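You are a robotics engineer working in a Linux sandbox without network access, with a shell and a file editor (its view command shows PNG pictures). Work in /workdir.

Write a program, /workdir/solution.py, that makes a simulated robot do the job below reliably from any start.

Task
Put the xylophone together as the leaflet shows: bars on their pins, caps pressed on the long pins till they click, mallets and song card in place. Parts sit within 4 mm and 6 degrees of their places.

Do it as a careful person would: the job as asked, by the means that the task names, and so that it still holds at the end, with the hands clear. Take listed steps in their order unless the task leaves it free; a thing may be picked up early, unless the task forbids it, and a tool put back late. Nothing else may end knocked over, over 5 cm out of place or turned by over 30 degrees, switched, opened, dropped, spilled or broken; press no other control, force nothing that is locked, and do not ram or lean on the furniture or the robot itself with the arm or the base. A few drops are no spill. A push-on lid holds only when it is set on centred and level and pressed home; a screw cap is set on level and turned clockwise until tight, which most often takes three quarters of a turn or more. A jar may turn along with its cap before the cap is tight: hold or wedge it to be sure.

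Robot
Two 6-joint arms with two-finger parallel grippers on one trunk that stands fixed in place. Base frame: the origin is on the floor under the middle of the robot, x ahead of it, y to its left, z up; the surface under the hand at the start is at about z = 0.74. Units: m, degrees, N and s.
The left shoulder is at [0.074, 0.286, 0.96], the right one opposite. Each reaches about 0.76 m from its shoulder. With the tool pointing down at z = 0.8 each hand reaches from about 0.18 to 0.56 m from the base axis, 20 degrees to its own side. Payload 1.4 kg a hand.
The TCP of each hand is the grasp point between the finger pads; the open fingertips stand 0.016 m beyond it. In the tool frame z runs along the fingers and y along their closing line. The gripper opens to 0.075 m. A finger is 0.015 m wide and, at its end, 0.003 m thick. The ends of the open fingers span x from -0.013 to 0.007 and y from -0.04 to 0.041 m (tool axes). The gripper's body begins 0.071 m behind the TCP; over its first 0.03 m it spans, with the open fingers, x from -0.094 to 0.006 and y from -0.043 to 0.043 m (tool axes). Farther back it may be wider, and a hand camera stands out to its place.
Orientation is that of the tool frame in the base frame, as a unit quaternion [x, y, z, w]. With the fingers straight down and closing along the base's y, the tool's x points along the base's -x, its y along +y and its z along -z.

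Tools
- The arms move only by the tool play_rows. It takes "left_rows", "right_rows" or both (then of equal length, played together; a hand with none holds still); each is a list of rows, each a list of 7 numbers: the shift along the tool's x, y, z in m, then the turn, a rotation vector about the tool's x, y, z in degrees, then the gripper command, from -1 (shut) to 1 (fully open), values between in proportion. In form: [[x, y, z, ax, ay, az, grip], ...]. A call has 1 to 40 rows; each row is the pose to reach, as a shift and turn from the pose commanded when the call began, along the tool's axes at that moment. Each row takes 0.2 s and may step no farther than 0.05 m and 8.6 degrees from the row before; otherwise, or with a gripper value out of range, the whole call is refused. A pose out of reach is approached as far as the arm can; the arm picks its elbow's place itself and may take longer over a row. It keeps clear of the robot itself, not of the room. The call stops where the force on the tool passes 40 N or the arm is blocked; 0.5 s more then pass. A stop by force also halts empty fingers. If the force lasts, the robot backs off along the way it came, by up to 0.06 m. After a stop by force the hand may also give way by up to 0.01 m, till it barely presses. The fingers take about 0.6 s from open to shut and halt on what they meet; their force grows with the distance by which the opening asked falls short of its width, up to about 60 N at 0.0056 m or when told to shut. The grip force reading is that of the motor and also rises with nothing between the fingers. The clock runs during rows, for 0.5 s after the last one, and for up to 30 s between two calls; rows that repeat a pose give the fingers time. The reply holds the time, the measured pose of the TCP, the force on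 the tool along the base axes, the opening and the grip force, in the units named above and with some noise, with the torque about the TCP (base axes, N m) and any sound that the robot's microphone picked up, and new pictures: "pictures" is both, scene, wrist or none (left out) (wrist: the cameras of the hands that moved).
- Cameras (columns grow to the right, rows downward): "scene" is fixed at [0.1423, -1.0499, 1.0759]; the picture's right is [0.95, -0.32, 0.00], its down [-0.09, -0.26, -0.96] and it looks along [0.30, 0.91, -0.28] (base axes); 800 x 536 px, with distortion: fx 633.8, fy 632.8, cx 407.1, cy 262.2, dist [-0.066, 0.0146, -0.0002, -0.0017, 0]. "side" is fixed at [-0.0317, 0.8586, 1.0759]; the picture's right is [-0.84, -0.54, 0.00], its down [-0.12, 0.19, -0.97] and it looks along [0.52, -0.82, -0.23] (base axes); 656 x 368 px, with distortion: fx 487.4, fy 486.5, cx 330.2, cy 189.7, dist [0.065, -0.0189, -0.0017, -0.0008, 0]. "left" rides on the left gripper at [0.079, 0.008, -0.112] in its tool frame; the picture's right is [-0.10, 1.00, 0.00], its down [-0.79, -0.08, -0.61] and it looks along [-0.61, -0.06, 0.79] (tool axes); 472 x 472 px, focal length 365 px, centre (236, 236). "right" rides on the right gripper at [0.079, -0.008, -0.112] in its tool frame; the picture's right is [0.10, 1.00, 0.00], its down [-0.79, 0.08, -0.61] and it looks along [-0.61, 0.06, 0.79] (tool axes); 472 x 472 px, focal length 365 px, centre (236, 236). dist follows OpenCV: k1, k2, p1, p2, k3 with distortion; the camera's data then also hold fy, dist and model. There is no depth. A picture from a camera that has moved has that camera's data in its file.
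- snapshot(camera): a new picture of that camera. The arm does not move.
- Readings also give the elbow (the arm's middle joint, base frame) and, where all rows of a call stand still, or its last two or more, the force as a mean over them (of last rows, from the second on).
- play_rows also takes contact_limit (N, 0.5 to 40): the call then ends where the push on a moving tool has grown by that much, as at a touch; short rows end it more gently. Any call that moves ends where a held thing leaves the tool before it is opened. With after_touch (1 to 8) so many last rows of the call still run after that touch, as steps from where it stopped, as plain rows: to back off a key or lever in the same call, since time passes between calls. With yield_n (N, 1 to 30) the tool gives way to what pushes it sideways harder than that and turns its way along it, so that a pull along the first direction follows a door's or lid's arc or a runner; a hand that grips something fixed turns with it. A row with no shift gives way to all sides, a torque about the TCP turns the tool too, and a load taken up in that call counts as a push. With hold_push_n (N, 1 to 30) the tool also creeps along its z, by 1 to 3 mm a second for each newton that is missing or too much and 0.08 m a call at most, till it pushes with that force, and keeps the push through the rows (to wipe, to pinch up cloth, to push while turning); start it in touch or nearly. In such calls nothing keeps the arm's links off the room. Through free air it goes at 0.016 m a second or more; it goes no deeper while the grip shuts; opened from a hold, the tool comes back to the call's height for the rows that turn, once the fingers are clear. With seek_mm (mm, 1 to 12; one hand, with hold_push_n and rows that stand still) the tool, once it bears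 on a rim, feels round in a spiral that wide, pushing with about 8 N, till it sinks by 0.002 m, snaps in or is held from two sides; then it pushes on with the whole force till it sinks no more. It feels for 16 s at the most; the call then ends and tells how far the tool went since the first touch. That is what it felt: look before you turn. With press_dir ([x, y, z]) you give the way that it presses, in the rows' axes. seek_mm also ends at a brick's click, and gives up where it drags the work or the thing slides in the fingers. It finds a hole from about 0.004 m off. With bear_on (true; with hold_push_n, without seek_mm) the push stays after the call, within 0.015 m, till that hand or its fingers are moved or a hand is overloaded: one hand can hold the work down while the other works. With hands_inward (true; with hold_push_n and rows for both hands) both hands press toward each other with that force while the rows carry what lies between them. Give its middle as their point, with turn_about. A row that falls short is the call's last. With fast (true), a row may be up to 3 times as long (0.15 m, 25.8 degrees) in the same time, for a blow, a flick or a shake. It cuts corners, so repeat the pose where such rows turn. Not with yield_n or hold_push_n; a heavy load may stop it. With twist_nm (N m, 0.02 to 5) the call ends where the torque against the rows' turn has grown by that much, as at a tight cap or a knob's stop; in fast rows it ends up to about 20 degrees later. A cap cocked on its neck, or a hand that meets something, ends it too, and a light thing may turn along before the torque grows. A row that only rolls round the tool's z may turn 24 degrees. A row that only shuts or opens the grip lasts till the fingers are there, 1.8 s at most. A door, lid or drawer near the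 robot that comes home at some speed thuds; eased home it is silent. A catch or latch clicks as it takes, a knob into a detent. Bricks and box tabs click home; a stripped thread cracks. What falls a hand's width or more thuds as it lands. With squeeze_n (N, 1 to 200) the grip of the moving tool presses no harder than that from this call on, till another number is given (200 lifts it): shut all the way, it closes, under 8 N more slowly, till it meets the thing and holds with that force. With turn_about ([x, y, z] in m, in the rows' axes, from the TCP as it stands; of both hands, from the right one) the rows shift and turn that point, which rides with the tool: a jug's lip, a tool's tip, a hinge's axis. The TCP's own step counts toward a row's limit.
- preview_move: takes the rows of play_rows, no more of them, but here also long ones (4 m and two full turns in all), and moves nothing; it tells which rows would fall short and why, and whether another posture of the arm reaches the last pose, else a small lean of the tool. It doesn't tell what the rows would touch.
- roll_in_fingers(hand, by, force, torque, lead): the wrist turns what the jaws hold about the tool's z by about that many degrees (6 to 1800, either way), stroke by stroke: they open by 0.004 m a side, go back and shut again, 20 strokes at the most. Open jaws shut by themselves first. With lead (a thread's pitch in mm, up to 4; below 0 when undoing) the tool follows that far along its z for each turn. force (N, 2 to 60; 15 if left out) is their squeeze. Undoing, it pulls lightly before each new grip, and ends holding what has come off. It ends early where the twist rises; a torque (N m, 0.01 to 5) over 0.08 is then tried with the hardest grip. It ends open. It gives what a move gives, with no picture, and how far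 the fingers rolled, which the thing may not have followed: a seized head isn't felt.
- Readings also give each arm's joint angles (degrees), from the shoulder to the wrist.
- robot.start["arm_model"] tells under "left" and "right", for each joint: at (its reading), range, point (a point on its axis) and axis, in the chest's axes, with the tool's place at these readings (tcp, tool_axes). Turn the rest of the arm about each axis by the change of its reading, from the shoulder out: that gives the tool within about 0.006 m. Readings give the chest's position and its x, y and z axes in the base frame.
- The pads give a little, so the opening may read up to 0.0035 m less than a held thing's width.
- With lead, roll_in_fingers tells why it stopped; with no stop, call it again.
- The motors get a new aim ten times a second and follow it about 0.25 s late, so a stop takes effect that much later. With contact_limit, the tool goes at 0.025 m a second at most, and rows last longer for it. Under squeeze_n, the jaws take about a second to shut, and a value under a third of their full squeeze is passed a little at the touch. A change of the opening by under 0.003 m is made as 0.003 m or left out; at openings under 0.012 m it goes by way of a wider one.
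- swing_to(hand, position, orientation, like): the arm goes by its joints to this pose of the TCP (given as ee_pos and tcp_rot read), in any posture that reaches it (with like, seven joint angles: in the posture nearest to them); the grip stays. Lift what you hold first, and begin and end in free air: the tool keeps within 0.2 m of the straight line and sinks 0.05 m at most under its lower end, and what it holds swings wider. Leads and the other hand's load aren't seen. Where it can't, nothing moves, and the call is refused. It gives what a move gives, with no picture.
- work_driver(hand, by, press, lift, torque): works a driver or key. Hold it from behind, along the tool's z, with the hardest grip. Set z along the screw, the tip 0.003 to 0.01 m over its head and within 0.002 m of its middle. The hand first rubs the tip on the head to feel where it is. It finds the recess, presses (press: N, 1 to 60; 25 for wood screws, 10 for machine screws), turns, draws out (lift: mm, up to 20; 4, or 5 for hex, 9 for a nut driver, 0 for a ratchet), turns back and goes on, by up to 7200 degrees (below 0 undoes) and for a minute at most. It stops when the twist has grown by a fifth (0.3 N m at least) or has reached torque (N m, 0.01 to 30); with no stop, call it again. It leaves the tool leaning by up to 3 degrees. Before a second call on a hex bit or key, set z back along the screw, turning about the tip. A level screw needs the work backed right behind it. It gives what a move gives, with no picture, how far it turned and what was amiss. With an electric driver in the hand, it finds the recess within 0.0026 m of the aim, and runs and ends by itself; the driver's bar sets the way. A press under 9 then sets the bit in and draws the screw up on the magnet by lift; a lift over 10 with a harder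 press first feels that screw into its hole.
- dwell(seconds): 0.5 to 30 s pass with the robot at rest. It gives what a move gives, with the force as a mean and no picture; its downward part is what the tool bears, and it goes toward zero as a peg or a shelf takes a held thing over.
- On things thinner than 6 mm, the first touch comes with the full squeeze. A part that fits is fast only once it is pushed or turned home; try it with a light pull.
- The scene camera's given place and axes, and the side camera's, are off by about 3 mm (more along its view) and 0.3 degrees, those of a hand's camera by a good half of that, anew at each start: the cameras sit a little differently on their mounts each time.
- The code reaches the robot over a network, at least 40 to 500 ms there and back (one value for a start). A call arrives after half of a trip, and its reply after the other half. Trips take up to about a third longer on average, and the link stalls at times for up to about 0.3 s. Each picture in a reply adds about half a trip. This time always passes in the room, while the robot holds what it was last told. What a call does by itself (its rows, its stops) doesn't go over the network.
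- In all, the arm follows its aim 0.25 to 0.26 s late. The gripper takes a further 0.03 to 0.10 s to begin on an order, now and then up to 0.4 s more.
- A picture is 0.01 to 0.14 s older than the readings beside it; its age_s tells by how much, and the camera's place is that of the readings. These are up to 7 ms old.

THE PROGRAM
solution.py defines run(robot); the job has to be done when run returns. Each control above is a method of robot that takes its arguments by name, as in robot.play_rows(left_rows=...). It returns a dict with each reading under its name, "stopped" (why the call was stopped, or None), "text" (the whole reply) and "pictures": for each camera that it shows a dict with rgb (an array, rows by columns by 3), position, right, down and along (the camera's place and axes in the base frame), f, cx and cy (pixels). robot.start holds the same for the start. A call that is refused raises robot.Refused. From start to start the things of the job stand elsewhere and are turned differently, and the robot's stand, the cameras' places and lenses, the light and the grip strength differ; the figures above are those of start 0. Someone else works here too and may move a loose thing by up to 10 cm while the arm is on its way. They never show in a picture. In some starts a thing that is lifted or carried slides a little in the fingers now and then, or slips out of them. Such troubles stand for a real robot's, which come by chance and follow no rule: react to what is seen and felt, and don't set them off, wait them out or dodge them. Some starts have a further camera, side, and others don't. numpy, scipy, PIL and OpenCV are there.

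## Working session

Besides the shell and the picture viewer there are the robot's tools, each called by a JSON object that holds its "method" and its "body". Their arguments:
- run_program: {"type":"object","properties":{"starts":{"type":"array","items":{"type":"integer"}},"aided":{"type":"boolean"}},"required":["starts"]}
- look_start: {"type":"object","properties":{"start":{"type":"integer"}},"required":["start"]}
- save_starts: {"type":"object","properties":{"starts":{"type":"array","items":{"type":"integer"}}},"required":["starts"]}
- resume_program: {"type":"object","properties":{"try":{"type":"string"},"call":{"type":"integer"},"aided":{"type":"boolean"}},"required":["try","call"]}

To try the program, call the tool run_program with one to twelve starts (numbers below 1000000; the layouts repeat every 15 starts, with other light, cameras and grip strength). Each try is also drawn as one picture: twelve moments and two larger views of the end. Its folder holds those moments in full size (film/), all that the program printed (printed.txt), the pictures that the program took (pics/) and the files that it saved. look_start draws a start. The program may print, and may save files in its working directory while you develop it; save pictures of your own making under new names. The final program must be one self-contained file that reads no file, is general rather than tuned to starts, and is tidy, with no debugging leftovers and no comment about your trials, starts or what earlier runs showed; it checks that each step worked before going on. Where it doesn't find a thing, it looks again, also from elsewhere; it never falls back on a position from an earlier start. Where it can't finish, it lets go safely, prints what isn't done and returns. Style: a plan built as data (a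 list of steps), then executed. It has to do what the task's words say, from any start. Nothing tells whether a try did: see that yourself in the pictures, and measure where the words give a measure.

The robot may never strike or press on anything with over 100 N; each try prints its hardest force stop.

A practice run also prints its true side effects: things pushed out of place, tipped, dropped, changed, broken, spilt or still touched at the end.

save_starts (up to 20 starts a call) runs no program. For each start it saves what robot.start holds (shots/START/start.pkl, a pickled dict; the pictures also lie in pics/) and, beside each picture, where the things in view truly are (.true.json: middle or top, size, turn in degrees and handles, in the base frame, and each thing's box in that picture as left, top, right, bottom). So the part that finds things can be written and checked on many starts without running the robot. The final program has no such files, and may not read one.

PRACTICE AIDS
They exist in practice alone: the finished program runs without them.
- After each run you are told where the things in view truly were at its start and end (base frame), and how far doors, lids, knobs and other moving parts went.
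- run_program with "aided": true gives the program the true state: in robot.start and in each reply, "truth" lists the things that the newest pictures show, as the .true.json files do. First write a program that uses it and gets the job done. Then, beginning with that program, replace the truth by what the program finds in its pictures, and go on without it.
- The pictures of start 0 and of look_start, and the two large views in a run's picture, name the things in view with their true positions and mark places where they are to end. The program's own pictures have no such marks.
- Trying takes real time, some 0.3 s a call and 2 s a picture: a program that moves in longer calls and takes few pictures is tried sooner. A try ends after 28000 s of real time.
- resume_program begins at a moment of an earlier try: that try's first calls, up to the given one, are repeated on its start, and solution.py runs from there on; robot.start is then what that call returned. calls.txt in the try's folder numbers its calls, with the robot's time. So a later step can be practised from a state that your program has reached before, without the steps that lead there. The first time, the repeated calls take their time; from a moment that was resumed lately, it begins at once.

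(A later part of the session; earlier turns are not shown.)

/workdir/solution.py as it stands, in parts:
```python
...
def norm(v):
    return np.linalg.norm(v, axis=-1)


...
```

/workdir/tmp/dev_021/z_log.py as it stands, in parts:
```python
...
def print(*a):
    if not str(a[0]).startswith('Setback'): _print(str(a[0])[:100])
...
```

View /workdir/tmp/a.png

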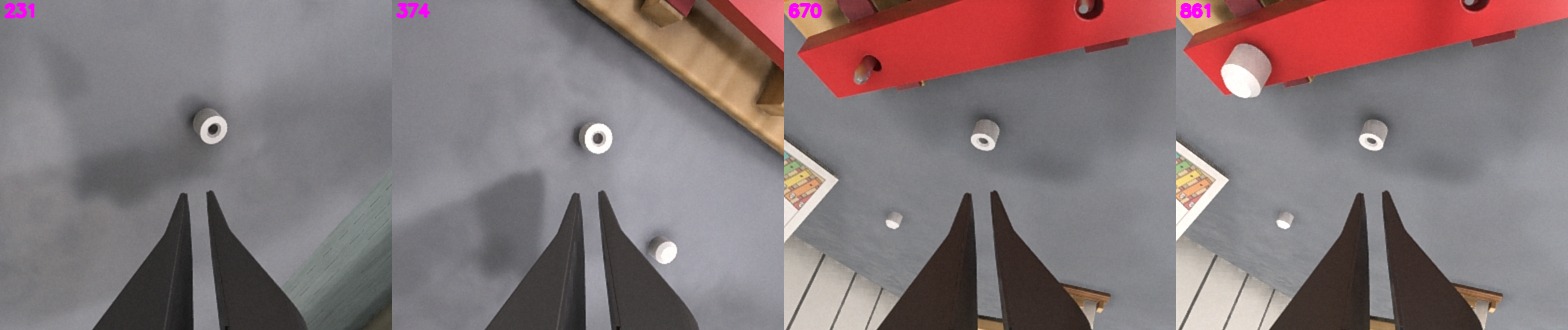

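{"method": "run_program", "body": {"starts": [117,118,119,120,121,122,123,124,125,126,127,128]}}

```text
start 117: the program ran to its end; ended at 1368 s after 847 calls; force stops 0; side effects: none; picture: runs/027_start117/film.png
truly, at the start (base frame, m): xylophone frame middle [0.547, 0.148, 0.769], turned -91.0 degrees; xylophone bar middle [0.57, 0.471, 0.745], turned -90.0 degrees; xylophone bar middle [0.574, -0.232, 0.745], turned -85.0 degrees; xylophone bar middle [0.579, 0.369, 0.745], turned -88.0 degrees; xylophone bar middle [0.501, -0.181, 0.745], turned -85.0 degrees; xylophone bar middle [0.351, 0.522, 0.745], turned -2.0 degrees; xylophone bar middle [0.564, -0.458, 0.745], turned -159.0 degrees; xylophone bar middle [0.537, 0.423, 0.745], turned -96.0 degrees; xylophone bar middle [0.518, -0.106, 0.745], turned 120.0 degrees; xylophone mallet middle [0.372, -0.11, 0.748], turned 166.0 degrees; xylophone mallet middle [0.643, -0.181, 0.753], turned -91.0 degrees; song card middle [0.549, 0.55, 0.781], turned 4.0 degrees; pin cap middle [0.35, 0.225, 0.747], turned 47.0 degrees; pin cap middle [0.302, 0.374, 0.747], turned 136.0 degrees; pin cap middle [0.348, 0.268, 0.747], turned -68.0 degrees; pin cap middle [0.429, 0.368, 0.747], turned -82.0 degrees
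truly, at the end (base frame, m): xylophone frame middle [0.387, 0.121, 0.769], turned -91.0 degrees; xylophone bar middle [0.404, 0.261, 0.781], turned -91.0 degrees; xylophone bar middle [0.404, 0.22, 0.781], turned -91.0 degrees; xylophone bar middle [0.402, 0.181, 0.781], turned -91.0 degrees; xylophone bar middle [0.402, 0.141, 0.781], turned -91.0 degrees; xylophone bar middle [0.401, 0.101, 0.781], turned -91.0 degrees; xylophone bar middle [0.399, 0.059, 0.781], turned -91.0 degrees; xylophone bar middle [0.399, 0.021, 0.781], turned -91.0 degrees; xylophone bar middle [0.398, -0.021, 0.781], turned 89.0 degrees; xylophone mallet middle [0.292, 0.038, 0.77], turned -91.0 degrees; xylophone mallet middle [0.296, 0.207, 0.77], turned 88.0 degrees; song card middle [0.489, 0.038, 0.789], turned -91.0 degrees; pin cap middle [0.447, 0.259, 0.796], turned 47.0 degrees; pin cap middle [0.439, 0.139, 0.796], turned 90.0 degrees; pin cap middle [0.444, 0.219, 0.796], turned -87.0 degrees; pin cap middle [0.442, 0.179, 0.796], turned -118.0 degrees
Setback in 'put the orange bar on its pins': the mallet 2 lies a little aside.
Setback in 'lay the second mallet in its cradles': the mallet 2 is not where it was.
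Setback in 'see that the second mallet still lies right': the mallet 2 does not lie right in its seat.
The xylophone is put together.

start 118: the program ran to its end; ended at 1668 s after 992 calls; force stops 0; side effects: none; picture: runs/027_start118/film.png
truly, at the start (base frame, m): xylophone frame middle [0.543, -0.004, 0.769], turned -87.0 degrees; xylophone bar middle [0.561, 0.33, 0.745], turned -87.0 degrees; xylophone bar middle [0.35, -0.347, 0.745], turned -106.0 degrees; xylophone bar middle [0.566, 0.223, 0.745], turned -84.0 degrees; xylophone bar middle [0.534, -0.273, 0.745], turned 101.0 degrees; xylophone bar middle [0.493, 0.403, 0.745], turned -93.0 degrees; xylophone bar middle [0.57, -0.324, 0.745], turned -92.0 degrees; xylophone bar middle [0.533, 0.28, 0.745], turned -89.0 degrees; xylophone bar middle [0.349, -0.488, 0.745], turned -147.0 degrees; xylophone mallet middle [0.38, -0.305, 0.754], turned -131.0 degrees; xylophone mallet middle [0.603, -0.28, 0.756], turned -25.0 degrees; song card middle [0.438, 0.465, 0.781], turned -3.0 degrees; pin cap middle [0.544, 0.448, 0.747], turned 160.0 degrees; pin cap middle [0.595, 0.422, 0.747], turned 99.0 degrees; pin cap middle [0.316, 0.09, 0.747], turned 89.0 degrees; pin cap middle [0.311, 0.17, 0.747], turned -97.0 degrees
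truly, at the end (base frame, m): xylophone frame middle [0.373, 0.008, 0.769], turned -86.0 degrees; xylophone bar middle [0.378, 0.149, 0.781], turned -86.0 degrees; xylophone bar middle [0.381, 0.108, 0.781], turned -86.0 degrees; xylophone bar middle [0.383, 0.07, 0.781], turned -86.0 degrees; xylophone bar middle [0.386, 0.028, 0.781], turned 94.0 degrees; xylophone bar middle [0.389, -0.01, 0.781], turned -86.0 degrees; xylophone bar middle [0.391, -0.052, 0.781], turned -86.0 degrees; xylophone bar middle [0.394, -0.09, 0.781], turned -86.0 degrees; xylophone bar middle [0.396, -0.132, 0.781], turned -86.0 degrees; xylophone mallet middle [0.274, 0.084, 0.77], turned 94.0 degrees; xylophone mallet middle [0.286, -0.083, 0.77], turned -86.0 degrees; song card middle [0.486, -0.065, 0.789], turned -86.0 degrees; pin cap middle [0.422, 0.072, 0.796], turned 150.0 degrees; pin cap middle [0.426, -0.129, 0.796], turned 53.0 degrees; pin cap middle [0.422, 0.112, 0.796], turned 122.0 degrees; pin cap middle [0.421, 0.152, 0.796], turned -89.0 degrees
Setback in 'bring the frame within reach': the left arm finds no free path.
Setback in 'bring the frame within reach': the left arm finds no free path.
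Setback in 'bring the frame within reach': the left arm finds no free path.
Setback in 'lay the first mallet in its cradles': the mallet 1 does not lie right in its seat.
Setback in 'see that the second mallet still lies right': the mallet 2 does not lie right in its seat.
Setback in 'see that the second mallet still lies right': the mallet 2 does not lie right in its seat.
The xylophone is put together.

start 119: the program ran to its end; ended at 1319 s after 832 calls; force stops 0; side effects: none; picture: runs/027_start119/film.png
truly, at the start (base frame, m): xylophone frame middle [0.53, 0.0, 0.769], turned -90.0 degrees; xylophone bar middle [0.497, 0.55, 0.745], turned -90.0 degrees; xylophone bar middle [0.594, -0.576, 0.745], turned -65.0 degrees; xylophone bar middle [0.579, 0.245, 0.745], turned -81.0 degrees; xylophone bar middle [0.659, -0.348, 0.745], turned 45.0 degrees; xylophone bar middle [0.588, 0.341, 0.745], turned 51.0 degrees; xylophone bar middle [0.508, -0.32, 0.745], turned -62.0 degrees; xylophone bar middle [0.444, 0.258, 0.745], turned -45.0 degrees; xylophone bar middle [0.32, -0.182, 0.745], turned -116.0 degrees; xylophone mallet middle [0.388, -0.333, 0.748], turned 154.0 degrees; xylophone mallet middle [0.553, -0.565, 0.748], turned -152.0 degrees; song card middle [0.487, 0.449, 0.781], turned 8.0 degrees; pin cap middle [0.28, 0.363, 0.747], turned -102.0 degrees; pin cap middle [0.421, 0.373, 0.747], turned -121.0 degrees; pin cap middle [0.284, 0.095, 0.747], turned -163.0 degrees; pin cap middle [0.722, 0.362, 0.747], turned 138.0 degrees
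truly, at the end (base frame, m): xylophone frame middle [0.358, 0.01, 0.769], turned -89.0 degrees; xylophone bar middle [0.369, 0.151, 0.781], turned -89.0 degrees; xylophone bar middle [0.37, 0.109, 0.781], turned -89.0 degrees; xylophone bar middle [0.371, 0.071, 0.781], turned -89.0 degrees; xylophone bar middle [0.372, 0.029, 0.781], turned 91.0 degrees; xylophone bar middle [0.372, -0.009, 0.781], turned 92.0 degrees; xylophone bar middle [0.373, -0.051, 0.781], turned -89.0 degrees; xylophone bar middle [0.374, -0.089, 0.781], turned -88.0 degrees; xylophone bar middle [0.375, -0.131, 0.781], turned -89.0 degrees; xylophone mallet middle [0.267, -0.077, 0.77], turned -89.0 degrees; xylophone mallet middle [0.262, 0.092, 0.77], turned 91.0 degrees; song card middle [0.464, -0.067, 0.789], turned -89.0 degrees; pin cap middle [0.41, 0.071, 0.796], turned -71.0 degrees; pin cap middle [0.412, 0.151, 0.796], turned -134.0 degrees; pin cap middle [0.411, 0.111, 0.796], turned -130.0 degrees; pin cap middle [0.406, -0.089, 0.796], turned 126.0 degrees
The xylophone is put together.

start 120: the program ran to its end; ended at 1660 s after 918 calls; force stops 0; side effects: none; picture: runs/027_start120/film.png
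truly, at the start (base frame, m): xylophone frame middle [0.562, 0.002, 0.769], turned -87.0 degrees; xylophone bar middle [0.55, 0.329, 0.745], turned -85.0 degrees; xylophone bar middle [0.485, -0.593, 0.745], turned 75.0 degrees; xylophone bar middle [0.576, 0.22, 0.745], turned -96.0 degrees; xylophone bar middle [0.347, -0.36, 0.745], turned 35.0 degrees; xylophone bar middle [0.255, 0.293, 0.745], turned 133.0 degrees; xylophone bar middle [0.647, -0.308, 0.745], turned -103.0 degrees; xylophone bar middle [0.558, 0.28, 0.745], turned -89.0 degrees; xylophone bar middle [0.316, -0.207, 0.745], turned 57.0 degrees; xylophone mallet middle [0.757, -0.303, 0.754], turned -166.0 degrees; xylophone mallet middle [0.318, -0.248, 0.755], turned -130.0 degrees; song card middle [0.572, 0.49, 0.781], turned -12.0 degrees; pin cap middle [0.372, 0.226, 0.747], turned -89.0 degrees; pin cap middle [0.55, 0.423, 0.747], turned 32.0 degrees; pin cap middle [0.325, -0.013, 0.747], turned 26.0 degrees; pin cap middle [0.459, 0.269, 0.747], turned 141.0 degrees
truly, at the end (base frame, m): xylophone frame middle [0.376, 0.025, 0.769], turned -85.0 degrees; xylophone bar middle [0.378, 0.165, 0.781], turned -85.0 degrees; xylophone bar middle [0.382, 0.124, 0.781], turned 95.0 degrees; xylophone bar middle [0.385, 0.086, 0.781], turned -85.0 degrees; xylophone bar middle [0.388, 0.045, 0.781], turned 95.0 degrees; xylophone bar middle [0.391, 0.007, 0.781], turned 95.0 degrees; xylophone bar middle [0.395, -0.035, 0.781], turned -85.0 degrees; xylophone bar middle [0.398, -0.073, 0.781], turned -85.0 degrees; xylophone bar middle [0.401, -0.114, 0.781], turned 95.0 degrees; xylophone mallet middle [0.275, 0.101, 0.77], turned 95.0 degrees; xylophone mallet middle [0.289, -0.067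, 0.77], turned -85.0 degrees; song card middle [0.487, -0.046, 0.789], turned -86.0 degrees; pin cap middle [0.423, 0.129, 0.796], turned -174.0 degrees; pin cap middle [0.424, 0.089, 0.796], turned 21.0 degrees; pin cap middle [0.428, -0.031, 0.796], turned 1.0 degrees; pin cap middle [0.421, 0.169, 0.796], turned 130.0 degrees
Setback in 'lay the first mallet in its cradles': the mallet 2 does not lie right in its seat.
Setback in 'lay the first mallet in its cradles': the mallet 2 does not lie right in its seat.
The xylophone is put together.

start 121: the program ran to its end; ended at 1433 s after 818 calls; force stops 0; side effects: none; picture: runs/027_start121/film.png
truly, at the start (base frame, m): xylophone frame middle [0.536, 0.0, 0.769], turned -88.0 degrees; xylophone bar middle [0.591, 0.335, 0.745], turned -90.0 degrees; xylophone bar middle [0.616, -0.329, 0.745], turned -96.0 degrees; xylophone bar middle [0.521, 0.247, 0.745], turned -95.0 degrees; xylophone bar middle [0.434, -0.303, 0.745], turned -131.0 degrees; xylophone bar middle [0.762, 0.293, 0.745], turned 72.0 degrees; xylophone bar middle [0.46, -0.575, 0.745], turned -106.0 degrees; xylophone bar middle [0.435, 0.533, 0.745], turned -88.0 degrees; xylophone bar middle [0.588, -0.267, 0.745], turned -84.0 degrees; xylophone mallet middle [0.388, -0.303, 0.754], turned 157.0 degrees; xylophone mallet middle [0.55, -0.575, 0.751], turned -59.0 degrees; song card middle [0.405, 0.422, 0.781], turned -9.0 degrees; pin cap middle [0.337, 0.236, 0.747], turned -171.0 degrees; pin cap middle [0.635, 0.21, 0.747], turned 92.0 degrees; pin cap middle [0.294, 0.252, 0.747], turned -179.0 degrees; pin cap middle [0.462, 0.316, 0.747], turned -140.0 degrees
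truly, at the end (base frame, m): xylophone frame middle [0.359, 0.022, 0.769], turned -87.0 degrees; xylophone bar middle [0.366, 0.163, 0.781], turned -87.0 degrees; xylophone bar middle [0.369, 0.121, 0.781], turned -87.0 degrees; xylophone bar middle [0.37, 0.083, 0.781], turned -87.0 degrees; xylophone bar middle [0.372, 0.041, 0.781], turned -87.0 degrees; xylophone bar middle [0.374, 0.004, 0.781], turned 93.0 degrees; xylophone bar middle [0.376, -0.038, 0.781], turned -87.0 degrees; xylophone bar middle [0.379, -0.076, 0.781], turned -87.0 degrees; xylophone bar middle [0.38, -0.118, 0.781], turned -87.0 degrees; xylophone mallet middle [0.27, -0.067, 0.77], turned -87.0 degrees; xylophone mallet middle [0.262, 0.104, 0.77], turned 93.0 degrees; song card middle [0.467, -0.053, 0.789], turned -87.0 degrees; pin cap middle [0.409, 0.085, 0.796], turned -171.0 degrees; pin cap middle [0.409, -0.076, 0.796], turned 110.0 degrees; pin cap middle [0.409, 0.045, 0.796], turned -145.0 degrees; pin cap middle [0.409, 0.125, 0.796], turned -152.0 degrees
The xylophone is put together.

start 122: the program ran to its end; ended at 1643 s after 902 calls; force stops 0; side effects: none; picture: runs/027_start122/film.png
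truly, at the start (base frame, m): xylophone frame middle [0.53, 0.15, 0.769], turned -90.0 degrees; xylophone bar middle [0.689, 0.47, 0.745], turned -164.0 degrees; xylophone bar middle [0.548, -0.222, 0.745], turned -97.0 degrees; xylophone bar middle [0.553, 0.366, 0.745], turned -88.0 degrees; xylophone bar middle [0.579, -0.103, 0.745], turned -93.0 degrees; xylophone bar middle [0.289, 0.43, 0.745], turned 85.0 degrees; xylophone bar middle [0.572, -0.17, 0.745], turned -88.0 degrees; xylophone bar middle [0.49, 0.466, 0.745], turned 122.0 degrees; xylophone bar middle [0.414, -0.293, 0.745], turned 149.0 degrees; xylophone mallet middle [0.505, -0.375, 0.748], turned 179.0 degrees; xylophone mallet middle [0.625, -0.207, 0.748], turned -9.0 degrees; song card middle [0.513, 0.622, 0.781], turned -15.0 degrees; pin cap middle [0.37, 0.197, 0.747], turned 99.0 degrees; pin cap middle [0.433, 0.382, 0.747], turned 92.0 degrees; pin cap middle [0.585, 0.476, 0.747], turned 49.0 degrees; pin cap middle [0.366, 0.507, 0.747], turned 23.0 degrees
truly, at the end (base frame, m): xylophone frame middle [0.402, 0.155, 0.769], turned -89.0 degrees; xylophone bar middle [0.414, 0.296, 0.781], turned 91.0 degrees; xylophone bar middle [0.415, 0.254, 0.781], turned -89.0 degrees; xylophone bar middle [0.415, 0.216, 0.781], turned -89.0 degrees; xylophone bar middle [0.416, 0.176, 0.781], turned -89.0 degrees; xylophone bar middle [0.419, 0.135, 0.781], turned 91.0 degrees; xylophone bar middle [0.418, 0.094, 0.781], turned -89.0 degrees; xylophone bar middle [0.418, 0.056, 0.781], turned 91.0 degrees; xylophone bar middle [0.419, 0.014, 0.781], turned 91.0 degrees; xylophone mallet middle [0.311, 0.066, 0.77], turned -90.0 degrees; xylophone mallet middle [0.307, 0.239, 0.77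], turned 91.0 degrees; song card middle [0.512, 0.076, 0.789], turned -89.0 degrees; pin cap middle [0.457, 0.296, 0.796], turned 99.0 degrees; pin cap middle [0.455, 0.216, 0.796], turned 62.0 degrees; pin cap middle [0.451, 0.096, 0.796], turned 36.0 degrees; pin cap middle [0.452, 0.136, 0.796], turned -33.0 degrees
Setback in 'lay the second mallet in its cradles': the mallet 1 does not lie right in its seat.
The xylophone is put together.

start 123: the program ran to its end; ended at 1690 s after 1027 calls; force stops 0; side effects: none; picture: runs/027_start123/film.png
truly, at the start (base frame, m): xylophone frame middle [0.487, 0.22, 0.769], turned -5.0 degrees; xylophone bar middle [0.366, 0.594, 0.745], turned -81.0 degrees; xylophone bar middle [0.642, -0.169, 0.745], turned -77.0 degrees; xylophone bar middle [0.597, 0.415, 0.745], turned -113.0 degrees; xylophone bar middle [0.404, -0.143, 0.745], turned -75.0 degrees; xylophone bar middle [0.396, 0.45, 0.745], turned -158.0 degrees; xylophone bar middle [0.706, -0.097, 0.745], turned -76.0 degrees; xylophone bar middle [0.665, 0.542, 0.745], turned -144.0 degrees; xylophone bar middle [0.442, 0.008, 0.745], turned 135.0 degrees; xylophone mallet middle [0.626, -0.146, 0.755], turned 158.0 degrees; xylophone mallet middle [0.511, -0.114, 0.749], turned -65.0 degrees; song card middle [0.526, 0.532, 0.781], turned -8.0 degrees; pin cap middle [0.473, 0.398, 0.747], turned 125.0 degrees; pin cap middle [0.268, 0.405, 0.747], turned 134.0 degrees; pin cap middle [0.558, 0.6, 0.747], turned -165.0 degrees; pin cap middle [0.343, 0.669, 0.747], turned -37.0 degrees
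truly, at the end (base frame, m): xylophone frame middle [0.413, 0.201, 0.769], turned -4.0 degrees; xylophone bar middle [0.273, 0.225, 0.781], turned 176.0 degrees; xylophone bar middle [0.315, 0.221, 0.781], turned -4.0 degrees; xylophone bar middle [0.353, 0.22, 0.781], turned 176.0 degrees; xylophone bar middle [0.394, 0.216, 0.781], turned -4.0 degrees; xylophone bar middle [0.433, 0.213, 0.781], turned 176.0 degrees; xylophone bar middle [0.473, 0.213, 0.781], turned 176.0 degrees; xylophone bar middle [0.513, 0.209, 0.781], turned 176.0 degrees; xylophone bar middle [0.552, 0.207, 0.781], turned 176.0 degrees; xylophone mallet middle [0.492, 0.102, 0.77], turned -4.0 degrees; xylophone mallet middle [0.321, 0.115, 0.77], turned 176.0 degrees; song card middle [0.498, 0.303, 0.789], turned -4.0 degrees; pin cap middle [0.317, 0.263, 0.796], turned 0.0 degrees; pin cap middle [0.357, 0.258, 0.796], turned -93.0 degrees; pin cap middle [0.436, 0.249, 0.796], turned 86.0 degrees; pin cap middle [0.277, 0.267, 0.796], turned -28.0 degrees
Setback in 'put the pink bar on its pins': the pink bar is not where it was.
Setback in 'lay the first mallet in its cradles': the mallet 1 does not lie right in its seat.
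The xylophone is put together.

start 124: the program ran to its end; ended at 1455 s after 904 calls; force stops 0; side effects: none; picture: runs/027_start124/film.png
truly, at the start (base frame, m): xylophone frame middle [0.526, 0.247, 0.769], turned 180.0 degrees; xylophone bar middle [0.534, 0.519, 0.745], turned -95.0 degrees; xylophone bar middle [0.526, 0.024, 0.745], turned 45.0 degrees; xylophone bar middle [0.524, 0.414, 0.745], turned 94.0 degrees; xylophone bar middle [0.251, -0.15, 0.745], turned -64.0 degrees; xylophone bar middle [0.64, 0.459, 0.745], turned 91.0 degrees; xylophone bar middle [0.579, -0.151, 0.745], turned 94.0 degrees; xylophone bar middle [0.428, 0.643, 0.745], turned -173.0 degrees; xylophone bar middle [0.648, 0.013, 0.745], turned -24.0 degrees; xylophone mallet middle [0.443, -0.002, 0.748], turned 102.0 degrees; xylophone mallet middle [0.58, -0.196, 0.754], turned -31.0 degrees; song card middle [0.568, 0.678, 0.781], turned -4.0 degrees; pin cap middle [0.296, 0.512, 0.747], turned 81.0 degrees; pin cap middle [0.225, 0.39, 0.747], turned -36.0 degrees; pin cap middle [0.286, 0.37, 0.747], turned 49.0 degrees; pin cap middle [0.535, 0.578, 0.747], turned -159.0 degrees
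truly, at the end (base frame, m): xylophone frame middle [0.461, 0.238, 0.769], turned 179.0 degrees; xylophone bar middle [0.6, 0.22, 0.781], turned 179.0 degrees; xylophone bar middle [0.56, 0.22, 0.781], turned -1.0 degrees; xylophone bar middle [0.52, 0.221, 0.781], turned -1.0 degrees; xylophone bar middle [0.481, 0.224, 0.781], turned 177.0 degrees; xylophone bar middle [0.441, 0.224, 0.781], turned -2.0 degrees; xylophone bar middle [0.401, 0.225, 0.781], turned 178.0 degrees; xylophone bar middle [0.362, 0.226, 0.781], turned -2.0 degrees; xylophone bar middle [0.322, 0.227, 0.781], turned -2.0 degrees; xylophone mallet middle [0.38, 0.334, 0.77], turned 179.0 degrees; xylophone mallet middle [0.549, 0.329, 0.77], turned -1.0 degrees; song card middle [0.379, 0.132, 0.789], turned -1.0 degrees; pin cap middle [0.48, 0.186, 0.796], turned -72.0 degrees; pin cap middle [0.32, 0.198, 0.796], turned -159.0 degrees; pin cap middle [0.52, 0.183, 0.796], turned -148.0 degrees; pin cap middle [0.36, 0.195, 0.796], turned 73.0 degrees
Setback in 'put the blue bar on its pins': the mallet 2 lies a little aside.
Setback in 'put the blue bar on its pins': the blue bar lies a little aside.
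Setback in 'put the pink bar on its pins': the pink bar lies a little aside.
Setback in 'see that the first mallet still lies right': the mallet 1 does not lie right in its seat.
The xylophone is put together.

start 125: the program ran to its end; ended at 1634 s after 947 calls; force stops 0; side effects: none; picture: runs/027_start125/film.png
truly, at the start (base frame, m): xylophone frame middle [0.523, 0.059, 0.769], turned -90.0 degrees; xylophone bar middle [0.433, 0.474, 0.745], turned 162.0 degrees; xylophone bar middle [0.516, -0.54, 0.745], turned 150.0 degrees; xylophone bar middle [0.497, 0.27, 0.745], turned -93.0 degrees; xylophone bar middle [0.328, -0.413, 0.745], turned 171.0 degrees; xylophone bar middle [0.583, 0.407, 0.745], turned 72.0 degrees; xylophone bar middle [0.652, -0.237, 0.745], turned 177.0 degrees; xylophone bar middle [0.577, 0.333, 0.745], turned -98.0 degrees; xylophone bar middle [0.478, -0.285, 0.745], turned 135.0 degrees; xylophone mallet middle [0.403, -0.435, 0.748], turned -106.0 degrees; xylophone mallet middle [0.675, -0.333, 0.748], turned -173.0 degrees; song card middle [0.571, 0.544, 0.781], turned -12.0 degrees; pin cap middle [0.634, 0.289, 0.747], turned 171.0 degrees; pin cap middle [0.373, 0.279, 0.747], turned -101.0 degrees; pin cap middle [0.312, 0.208, 0.747], turned 145.0 degrees; pin cap middle [0.411, 0.352, 0.747], turned -95.0 degrees
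truly, at the end (base frame, m): xylophone frame middle [0.374, 0.046, 0.769], turned -90.0 degrees; xylophone bar middle [0.388, 0.187, 0.781], turned 90.0 degrees; xylophone bar middle [0.388, 0.145, 0.781], turned 90.0 degrees; xylophone bar middle [0.388, 0.107, 0.781], turned -90.0 degrees; xylophone bar middle [0.388, 0.065, 0.781], turned -90.0 degrees; xylophone bar middle [0.388, 0.027, 0.781], turned 90.0 degrees; xylophone bar middle [0.388, -0.014, 0.781], turned -89.0 degrees; xylophone bar middle [0.389, -0.053, 0.781], turned -90.0 degrees; xylophone bar middle [0.389, -0.093, 0.781], turned 90.0 degrees; xylophone mallet middle [0.281, -0.039, 0.77], turned -90.0 degrees; xylophone mallet middle [0.282, 0.13, 0.77], turned 90.0 degrees; song card middle [0.482, -0.033, 0.789], turned -90.0 degrees; pin cap middle [0.42, -0.054, 0.796], turned 168.0 degrees; pin cap middle [0.431, 0.186, 0.796], turned -121.0 degrees; pin cap middle [0.427, 0.106, 0.796], turned 147.0 degrees; pin cap middle [0.429, 0.146, 0.796], turned -124.0 degrees
Setback in 'lay the first mallet in its cradles': the mallet 2 does not lie right in its seat.
Setback in 'lay the second mallet in its cradles': the mallet 1 does not lie right in its seat.
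Setback in 'see that the first mallet still lies right': the mallet 2 does not lie right in its seat.
The xylophone is put together.

start 126: the program ran to its end; ended at 1470 s after 868 calls; force stops 0; side effects: none; picture: runs/027_start126/film.png
truly, at the start (base frame, m): xylophone frame middle [0.548, 0.198, 0.769], turned -95.0 degrees; xylophone bar middle [0.65, 0.547, 0.745], turned 71.0 degrees; xylophone bar middle [0.403, -0.135, 0.745], turned -84.0 degrees; xylophone bar middle [0.593, 0.425, 0.745], turned -93.0 degrees; xylophone bar middle [0.387, -0.245, 0.745], turned -160.0 degrees; xylophone bar middle [0.269, 0.609, 0.745], turned 162.0 degrees; xylophone bar middle [0.661, -0.192, 0.745], turned -156.0 degrees; xylophone bar middle [0.5, 0.517, 0.745], turned -105.0 degrees; xylophone bar middle [0.578, -0.04, 0.745], turned -94.0 degrees; xylophone mallet middle [0.399, -0.084, 0.748], turned -168.0 degrees; xylophone mallet middle [0.605, -0.121, 0.748], turned 51.0 degrees; song card middle [0.624, 0.666, 0.781], turned 26.0 degrees; pin cap middle [0.372, 0.25, 0.747], turned -96.0 degrees; pin cap middle [0.335, 0.637, 0.747], turned -154.0 degrees; pin cap middle [0.287, 0.441, 0.747], turned 24.0 degrees; pin cap middle [0.28, 0.349, 0.747], turned -21.0 degrees
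truly, at the end (base frame, m): xylophone frame middle [0.429, 0.217, 0.769], turned -95.0 degrees; xylophone bar middle [0.454, 0.354, 0.781], turned 85.0 degrees; xylophone bar middle [0.452, 0.315, 0.781], turned -95.0 degrees; xylophone bar middle [0.448, 0.275, 0.781], turned -94.0 degrees; xylophone bar middle [0.444, 0.234, 0.781], turned -95.0 degrees; xylophone bar middle [0.441, 0.195, 0.781], turned 85.0 degrees; xylophone bar middle [0.438, 0.155, 0.781], turned 85.0 degrees; xylophone bar middle [0.434, 0.116, 0.781], turned -95.0 degrees; xylophone bar middle [0.431, 0.075, 0.781], turned -95.0 degrees; xylophone mallet middle [0.329, 0.14, 0.77], turned -94.0 degrees; xylophone mallet middle [0.343, 0.31, 0.77], turned 85.0 degrees; song card middle [0.527, 0.129, 0.789], turned -95.0 degrees; pin cap middle [0.492, 0.312, 0.796], turned -120.0 degrees; pin cap middle [0.497, 0.352, 0.796], turned 127.0 degrees; pin cap middle [0.487, 0.272, 0.796], turned -55.0 degrees; pin cap middle [0.482, 0.232, 0.796], turned -118.0 degrees
Setback in 'lay the second mallet in its cradles': the mallet 1 does not lie right in its seat.
The xylophone is put together.

start 127: the program ran to its end; ended at 1817 s after 1024 calls; force stops 0; side effects: none; picture: runs/027_start127/film.png
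truly, at the start (base frame, m): xylophone frame middle [0.534, 0.081, 0.769], turned -91.0 degrees; xylophone bar middle [0.344, 0.34, 0.745], turned 81.0 degrees; xylophone bar middle [0.31, -0.354, 0.745], turned -2.0 degrees; xylophone bar middle [0.592, 0.297, 0.745], turned -86.0 degrees; xylophone bar middle [0.507, -0.177, 0.745], turned -52.0 degrees; xylophone bar middle [0.641, 0.644, 0.745], turned -106.0 degrees; xylophone bar middle [0.726, -0.443, 0.745], turned -121.0 degrees; xylophone bar middle [0.516, 0.42, 0.745], turned -107.0 degrees; xylophone bar middle [0.461, -0.264, 0.745], turned 90.0 degrees; xylophone mallet middle [0.487, -0.314, 0.748], turned 7.0 degrees; xylophone mallet middle [0.488, -0.215, 0.754], turned -143.0 degrees; song card middle [0.515, 0.539, 0.781], turned 21.0 degrees; pin cap middle [0.375, 0.217, 0.747], turned 120.0 degrees; pin cap middle [0.404, 0.514, 0.747], turned -123.0 degrees; pin cap middle [0.64, 0.562, 0.747], turned -136.0 degrees; pin cap middle [0.361, 0.453, 0.747], turned 41.0 degrees
truly, at the end (base frame, m): xylophone frame middle [0.395, 0.088, 0.769], turned -89.0 degrees; xylophone bar middle [0.407, 0.228, 0.781], turned 91.0 degrees; xylophone bar middle [0.408, 0.188, 0.781], turned 91.0 degrees; xylophone bar middle [0.408, 0.149, 0.781], turned -89.0 degrees; xylophone bar middle [0.408, 0.107, 0.781], turned -89.0 degrees; xylophone bar middle [0.409, 0.069, 0.781], turned -89.0 degrees; xylophone bar middle [0.409, 0.027, 0.781], turned -89.0 degrees; xylophone bar middle [0.41, -0.011, 0.781], turned -89.0 degrees; xylophone bar middle [0.41, -0.053, 0.781], turned 91.0 degrees; xylophone mallet middle [0.3, 0.172, 0.77], turned 91.0 degrees; xylophone mallet middle [0.302, 0.001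, 0.77], turned -89.0 degrees; song card middle [0.501, 0.009, 0.789], turned -89.0 degrees; pin cap middle [0.447, 0.148, 0.796], turned 141.0 degrees; pin cap middle [0.446, 0.108, 0.796], turned 177.0 degrees; pin cap middle [0.44, -0.052, 0.796], turned -164.0 degrees; pin cap middle [0.45, 0.228, 0.796], turned 1.0 degrees
Setback in 'press a cap on the orange bar's long pin': the fingers missed the cap 6.
Setback in 'lay the second mallet in its cradles': the mallet 2 does not lie right in its seat.
Setback in 'see that the second mallet still lies right': the mallet 2 does not lie right in its seat.
The xylophone is put together.

start 128: the program ran to its end; ended at 1385 s after 846 calls; force stops 0; side effects: none; picture: runs/027_start128/film.png
truly, at the start (base frame, m): xylophone frame middle [0.538, 0.09, 0.769], turned -88.0 degrees; xylophone bar middle [0.577, 0.395, 0.745], turned -64.0 degrees; xylophone bar middle [0.679, -0.271, 0.745], turned 88.0 degrees; xylophone bar middle [0.542, 0.309, 0.745], turned -86.0 degrees; xylophone bar middle [0.556, -0.167, 0.745], turned -86.0 degrees; xylophone bar middle [0.667, 0.472, 0.745], turned -89.0 degrees; xylophone bar middle [0.569, -0.221, 0.745], turned -94.0 degrees; xylophone bar middle [0.427, 0.451, 0.745], turned -17.0 degrees; xylophone bar middle [0.587, -0.12, 0.745], turned -93.0 degrees; xylophone mallet middle [0.456, -0.26, 0.754], turned -145.0 degrees; xylophone mallet middle [0.72, -0.212, 0.754], turned -133.0 degrees; song card middle [0.524, 0.559, 0.781], turned -10.0 degrees; pin cap middle [0.411, 0.304, 0.747], turned -148.0 degrees; pin cap middle [0.374, 0.471, 0.747], turned -16.0 degrees; pin cap middle [0.375, 0.373, 0.747], turned 121.0 degrees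; pin cap middle [0.522, 0.466, 0.747], turned 104.0 degrees
truly, at the end (base frame, m): xylophone frame middle [0.382, 0.064, 0.769], turned -88.0 degrees; xylophone bar middle [0.391, 0.205, 0.781], turned -88.0 degrees; xylophone bar middle [0.392, 0.163, 0.781], turned 92.0 degrees; xylophone bar middle [0.394, 0.125, 0.781], turned -88.0 degrees; xylophone bar middle [0.395, 0.083, 0.781], turned -88.0 degrees; xylophone bar middle [0.397, 0.045, 0.781], turned -88.0 degrees; xylophone bar middle [0.399, 0.003, 0.781], turned -88.0 degrees; xylophone bar middle [0.4, -0.035, 0.781], turned -88.0 degrees; xylophone bar middle [0.402, -0.076, 0.781], turned -88.0 degrees; xylophone mallet middle [0.292, -0.025, 0.77], turned -88.0 degrees; xylophone mallet middle [0.286, 0.144, 0.77], turned 92.0 degrees; song card middle [0.49, -0.011, 0.789], turned -88.0 degrees; pin cap middle [0.433, 0.126, 0.796], turned -162.0 degrees; pin cap middle [0.434, 0.206, 0.796], turned -59.0 degrees; pin cap middle [0.433, 0.166, 0.796], turned 95.0 degrees; pin cap middle [0.433, 0.086, 0.796], turned 58.0 degrees
Setback in 'put the orange bar on its pins': the mallet 2 lies a little aside.
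Setback in 'put the orange bar on its pins': the orange bar lies a little aside.
Setback in 'put the teal bar on its pins': the teal bar is not where it was.
Setback in 'press a cap on the pink bar's long pin': the cap 2 lies a little aside.
Setback in 'lay the second mallet in its cradles': the mallet 2 does not lie right in its seat.
The xylophone is put together.
```

```bash
cd /workdir; cat > tmp/tc2.py <<'EOF'
import numpy as np
D={
117:((387,121,-91),[(404,261),(404,220),(402,181),(402,141),(401,101),(399,59),(399,21),(398,-21)],[(292,38),(296,207)],(489,38),[(447,259),(439,139),(444,219),(442,179)]),
118:((373,8,-86),[(378,149),(381,108),(383,70),(386,28),(389,-10),(391,-52),(394,-90),(396,-132)],[(274,84),(286,-83)],(486,-65),[(422,72),(426,-129),(422,112),(421,152)]),
119:((358,10,-89),[(369,151),(370,109),(371,71),(372,29),(372,-9),(373,-51),(374,-89),(375,-131)],[(267,-77),(262,92)],(464,-67),[(410,71),(412,151),(411,111),(406,-89)]),
120:((376,25,-85),[(378,165),(382,124),(385,86),(388,45),(391,7),(395,-35),(398,-73),(401,-114)],[(275,101),(289,-67)],(487,-46),[(423,129),(424,89),(428,-31),(421,169)]),
121:((359,22,-87),[(366,163),(369,121),(370,83),(372,41),(374,4),(376,-38),(379,-76),(380,-118)],[(270,-67),(262,104)],(467,-53),[(409,85),(409,-76),(409,45),(409,125)]),
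122:((402,155,-89),[(414,296),(415,254),(415,216),(416,176),(419,135),(418,94),(418,56),(419,14)],[(311,66),(307,239)],(512,76),[(457,296),(455,216),(451,96),(452,136)]),
123:((413,201,-4),[(273,225),(315,221),(353,220),(394,216),(433,213),(473,213),(513,209),(552,207)],[(492,102),(321,115)],(498,303),[(317,263),(357,258),(436,249),(277,267)]),
124:((461,238,179),[(600,220),(560,220),(520,221),(481,224),(441,224),(401,225),(362,226),(322,227)],[(380,334),(549,329)],(379,132),[(480,186),(320,198),(520,183),(360,195)]),
125:((374,46,-90),[(388,187),(388,145),(388,107),(388,65),(388,27),(388,-14),(389,-53),(389,-93)],[(281,-39),(282,130)],(482,-33),[(420,-54),(431,186),(427,106),(429,146)]),
126:((429,217,-95),[(454,354),(452,315),(448,275),(444,234),(441,195),(438,155),(434,116),(431,75)],[(329,140),(343,310)],(527,129),[(492,312),(497,352),(487,272),(482,232)]),
127:((395,88,-89),[(407,228),(408,188),(408,149),(408,107),(409,69),(409,27),(410,-11),(410,-53)],[(300,172),(302,1)],(501,9),[(447,148),(446,108),(440,-52),(450,228)]),
128:((382,64,-88),[(391,205),(392,163),(394,125),(395,83),(397,45),(399,3),(400,-35),(402,-76)],[(292,-25),(286,144)],(490,-11),[(433,126),(434,206),(433,166),(433,86)]),
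}
for s,(f,b,m,c,k) in D.items():
    a=np.radians(f[2]); R=np.array([[np.cos(a),-np.sin(a)],[np.sin(a),np.cos(a)]]); L=lambda p:(np.array(p,float)-f[:2])@R
    B=np.linalg.norm(L(b)-[(-140+40*i,15) for i in range(8)],axis=1)
    M=L(m); M=np.linalg.norm(M-np.c_[85.4*np.sign(M[:,0]),[-93.7]*2],axis=1)
    C=L(c)-(80,105.3); P=np.array([(-140+40*i,15+.28*(150-7*i)) for i in range(8)])
    K=np.linalg.norm(L(k)[:,None]-P,axis=2).min(1)
    print(s,'bars max %.1f'%B.max(),'mallets',M.round(1),'card %.1f'%np.linalg.norm(C),C.round(1),'caps max %.1f'%K.max())
EOF
python3 tmp/tc2.py; ls runs/027_start117/film; cmp solution.py tmp/final_027.py && echo same; grep -rn "" runs/027_start*/calls.txt | grep -i -E "thud|slip|stopped" | head
```

```text
117 bars max 2.6 mallets [0.8 1.6] card 2.2 [ 1.2 -1.9] caps max 1.4
118 bars max 2.2 mallets [2.7 0.9] card 2.4 [0.7 2.3] caps max 1.1
119 bars max 1.8 mallets [1.2 1.9] card 1.3 [-1.2 -0.7] caps max 1.0
120 bars max 2.3 mallets [0.9 1.7] card 1.0 [ 0.4 -0.9] caps max 1.0
121 bars max 2.0 mallets [1.2 1.9] card 1.5 [ 0.5 -1.4] caps max 0.7
122 bars max 1.7 mallets [2.3 0.3] card 3.4 [0.9 3.3] caps max 1.0
123 bars max 2.1 mallets [0.5 1.5] card 3.3 [-2.3  2.4] caps max 0.7
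124 bars max 2.0 mallets [2.9 1.5] card 2.1 [0.1 2.1] caps max 0.9
125 bars max 1.4 mallets [0.8 2.2] card 2.9 [-1.   2.7] caps max 0.8
126 bars max 2.4 mallets [0.8 0.3] card 0.9 [-0.9 -0. ] caps max 1.1
127 bars max 2.8 mallets [0.3 0.8] card 1.1 [ 0.8 -0.7] caps max 1.1
128 bars max 2.1 mallets [0.8 2.2] card 1.3 [-1.3  0. ] caps max 0.7
00_0s.png
01_39s.png
02_89s.png
03_140s.png
04_232s.png
05_323s.png
06_496s.png
07_686s.png
08_852s.png
09_997s.png
10_1232s.png
11_1368s.png
same
```

```bash
cd /workdir; python3 - <<'EOF'
import cv2,glob,numpy as np
ims=[]
for s in range(117,129):
    fs=sorted(glob.glob(f'runs/027_start{s}/film/*'))
    if s==117: print(fs, [cv2.imread(f).shape for f in fs[-3:]])
EOF
head -5 runs/027_start117/calls.txt
```

```text
['runs/027_start117/film/00_0s.png', 'runs/027_start117/film/01_39s.png', 'runs/027_start117/film/02_89s.png', 'runs/027_start117/film/03_140s.png', 'runs/027_start117/film/04_232s.png', 'runs/027_start117/film/05_323s.png', 'runs/027_start117/film/06_496s.png', 'runs/027_start117/film/07_686s.png', 'runs/027_start117/film/08_852s.png', 'runs/027_start117/film/09_997s.png', 'runs/027_start117/film/10_1232s.png', 'runs/027_start117/film/11_1368s.png'] [(400, 640, 3), (400, 640, 3), (400, 640, 3)]
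1 1.6 s swing_to
2 3.2 s swing_to
3 4.0 s swing_to
4 6.8 s play_rows
5 6.9 s snapshot
```

```bash
cd /workdir; python3 - <<'EOF'
import cv2,glob,numpy as np
ims=[]
for s in range(117,129):
    im=cv2.imread(sorted(glob.glob(f'runs/027_start{s}/film/*'))[-1])
    hsv=cv2.cvtColor(im,cv2.COLOR_BGR2HSV)
    m=((hsv[...,0]>85)&(hsv[...,0]<135)&(hsv[...,1]>120)&(hsv[...,2]>90)).astype(np.float32)
    m[:,:150]=0; m[:,500:]=0; m[:90]=0
    y,x=np.unravel_index(cv2.GaussianBlur(m,(0,0),10).argmax(),m.shape)
    im=cv2.copyMakeBorder(im,100,100,100,100,0)
    c=cv2.resize(im[y+100-80:y+100+85,x+100-120:x+100+80],None,fx=2.3,fy=2.3,interpolation=cv2.INTER_CUBIC)
    cv2.putText(c,str(s),(5,22),0,.8,(255,0,255),2); ims.append(c)
cv2.imwrite('tmp/a.png',np.vstack([np.hstack(ims[i:i+4]) for i in (0,4,8)]))
EOF
```

```text
(no output)
```

View /workdir/tmp/a.png

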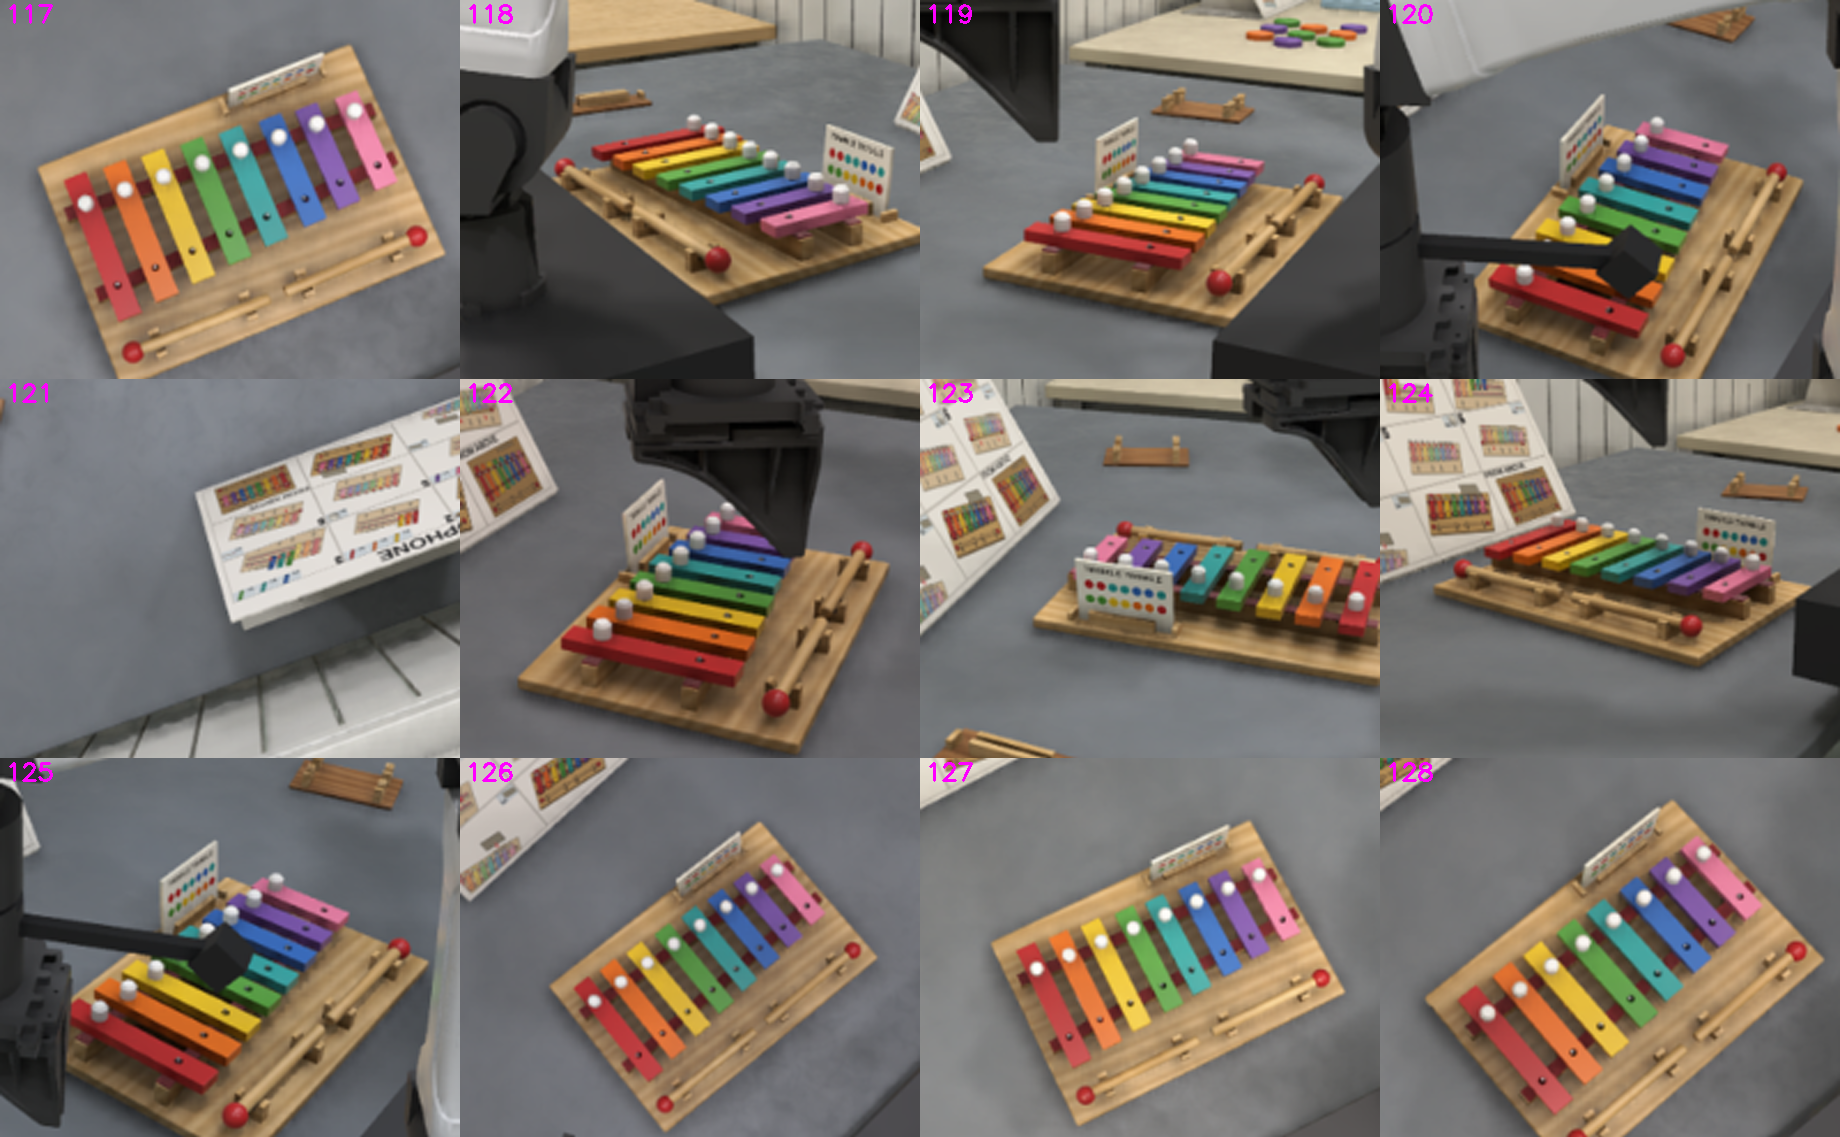

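```bash
cd /workdir; python3 - <<'EOF'
import cv2,glob,os,numpy as np
a=cv2.imread(sorted(glob.glob('runs/027_start121/film/*'))[-1])
out=[a]
for s in (121,125):
    fs=sorted(glob.glob(f'runs/027_start{s}/pics/*.png'),key=lambda f:int(os.path.basename(f).split('_')[0]))
    for f in fs[-3:]:
        im=cv2.resize(cv2.imread(f),(400,400)); cv2.putText(im,str(s),(5,22),0,.8,(255,0,255),2); out.append(im)
top=np.hstack([out[0],out[1],out[2],out[3]]); b=cv2.imread(sorted(glob.glob('runs/027_start125/film/*'))[-2])
cv2.imwrite('tmp/a.png',np.vstack([top,np.hstack([b,out[4],out[5],out[6]])]))
EOF
grep -n -E "^\s*#|  # " solution.py | grep -v -- "-----" | cut -c1-150; grep -n -E "open\(|pickle|truth|import |print\(" solution.py
```

```text
187:# A cap that lies on its side, and one that leans on its rim so little that it falls upright, over their spots.
397:# Material: lowest and highest hue in degrees, and least saturation, with the table balanced to grey.
746:# What an arm's readings leave out: joint offsets, its foot's pose, its camera's pose, sag per N m, and backlash.
1240:# How far the table reaches to the right and to the left at least.
1690:# Places of the left hand, as x, y, z, heading and tilt, from which its camera covers its half of the table.
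1696:# How far over its seat a part first meets the frame, and how hard the fingers hold it.
1700:# Offsets in mm, along and across the hand's heading, for one try after another at seating a part.
1702:# How far a pose may be off, along and about the thing's axes in m and rad, in each kind of looking.
1713:# Where the pads bear on a thing, in the tool frame.
1726:    # Getting about and looking
1909:    # Handling things
1923:        # The fingers may hold the thing even if a jolt stops the call.
2114:    # After a setback
2177:    # The steps of the plan
2238:# Each step: what it does, the skill that does it, and the skill's arguments.
2251:# Each of these is tried at the end, whatever became of the one before.
2:import re
3:from contextlib import suppress
4:from functools import lru_cache
6:import cv2
7:import numpy as np
8:from scipy.spatial.transform import Rotation as Rot
693:def footprint(thing, grow=0.0, T=None):
920:        return np.any([np.zeros(GRID_SHAPE, bool)] + [footprint(t, grow) for t in things if not t.lost], 0)
1489:        must = (footprint(thing) & self.reserved).any() or np.min(here) > 2
1586:        needed, in_the_way = footprint(thing, 0.04), self.lying_on(thing)
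1598:            needed |= np.any([footprint(thing, 0.02, T) for T in move.path]
1832:            around = footprint(thing, 0.03)
1833:            neighbours = [t for t in self.scene.known(thing) if t.loose and (footprint(t) & around).any()]
1956:            self.planner.blocked |= footprint(thing, 0.02, goal)
2197:        way = np.any([footprint(frame, 0.018, T) for T in path], 0)
2201:                lying = [t for t in scene.known() if t.loose and (footprint(t) & way & ~footprint(frame, 0.018)).any()]
2224:            fallen = [t for t in free if (footprint(t) & footprint(self.scene.frame)).any()]
2267:            print(f"Setback in '{words}': {setback}.")
2279:        print("Not done: " + "; ".join(words for words, _, _ in steps) + ".")
2281:        print("The xylophone is put together.")
```

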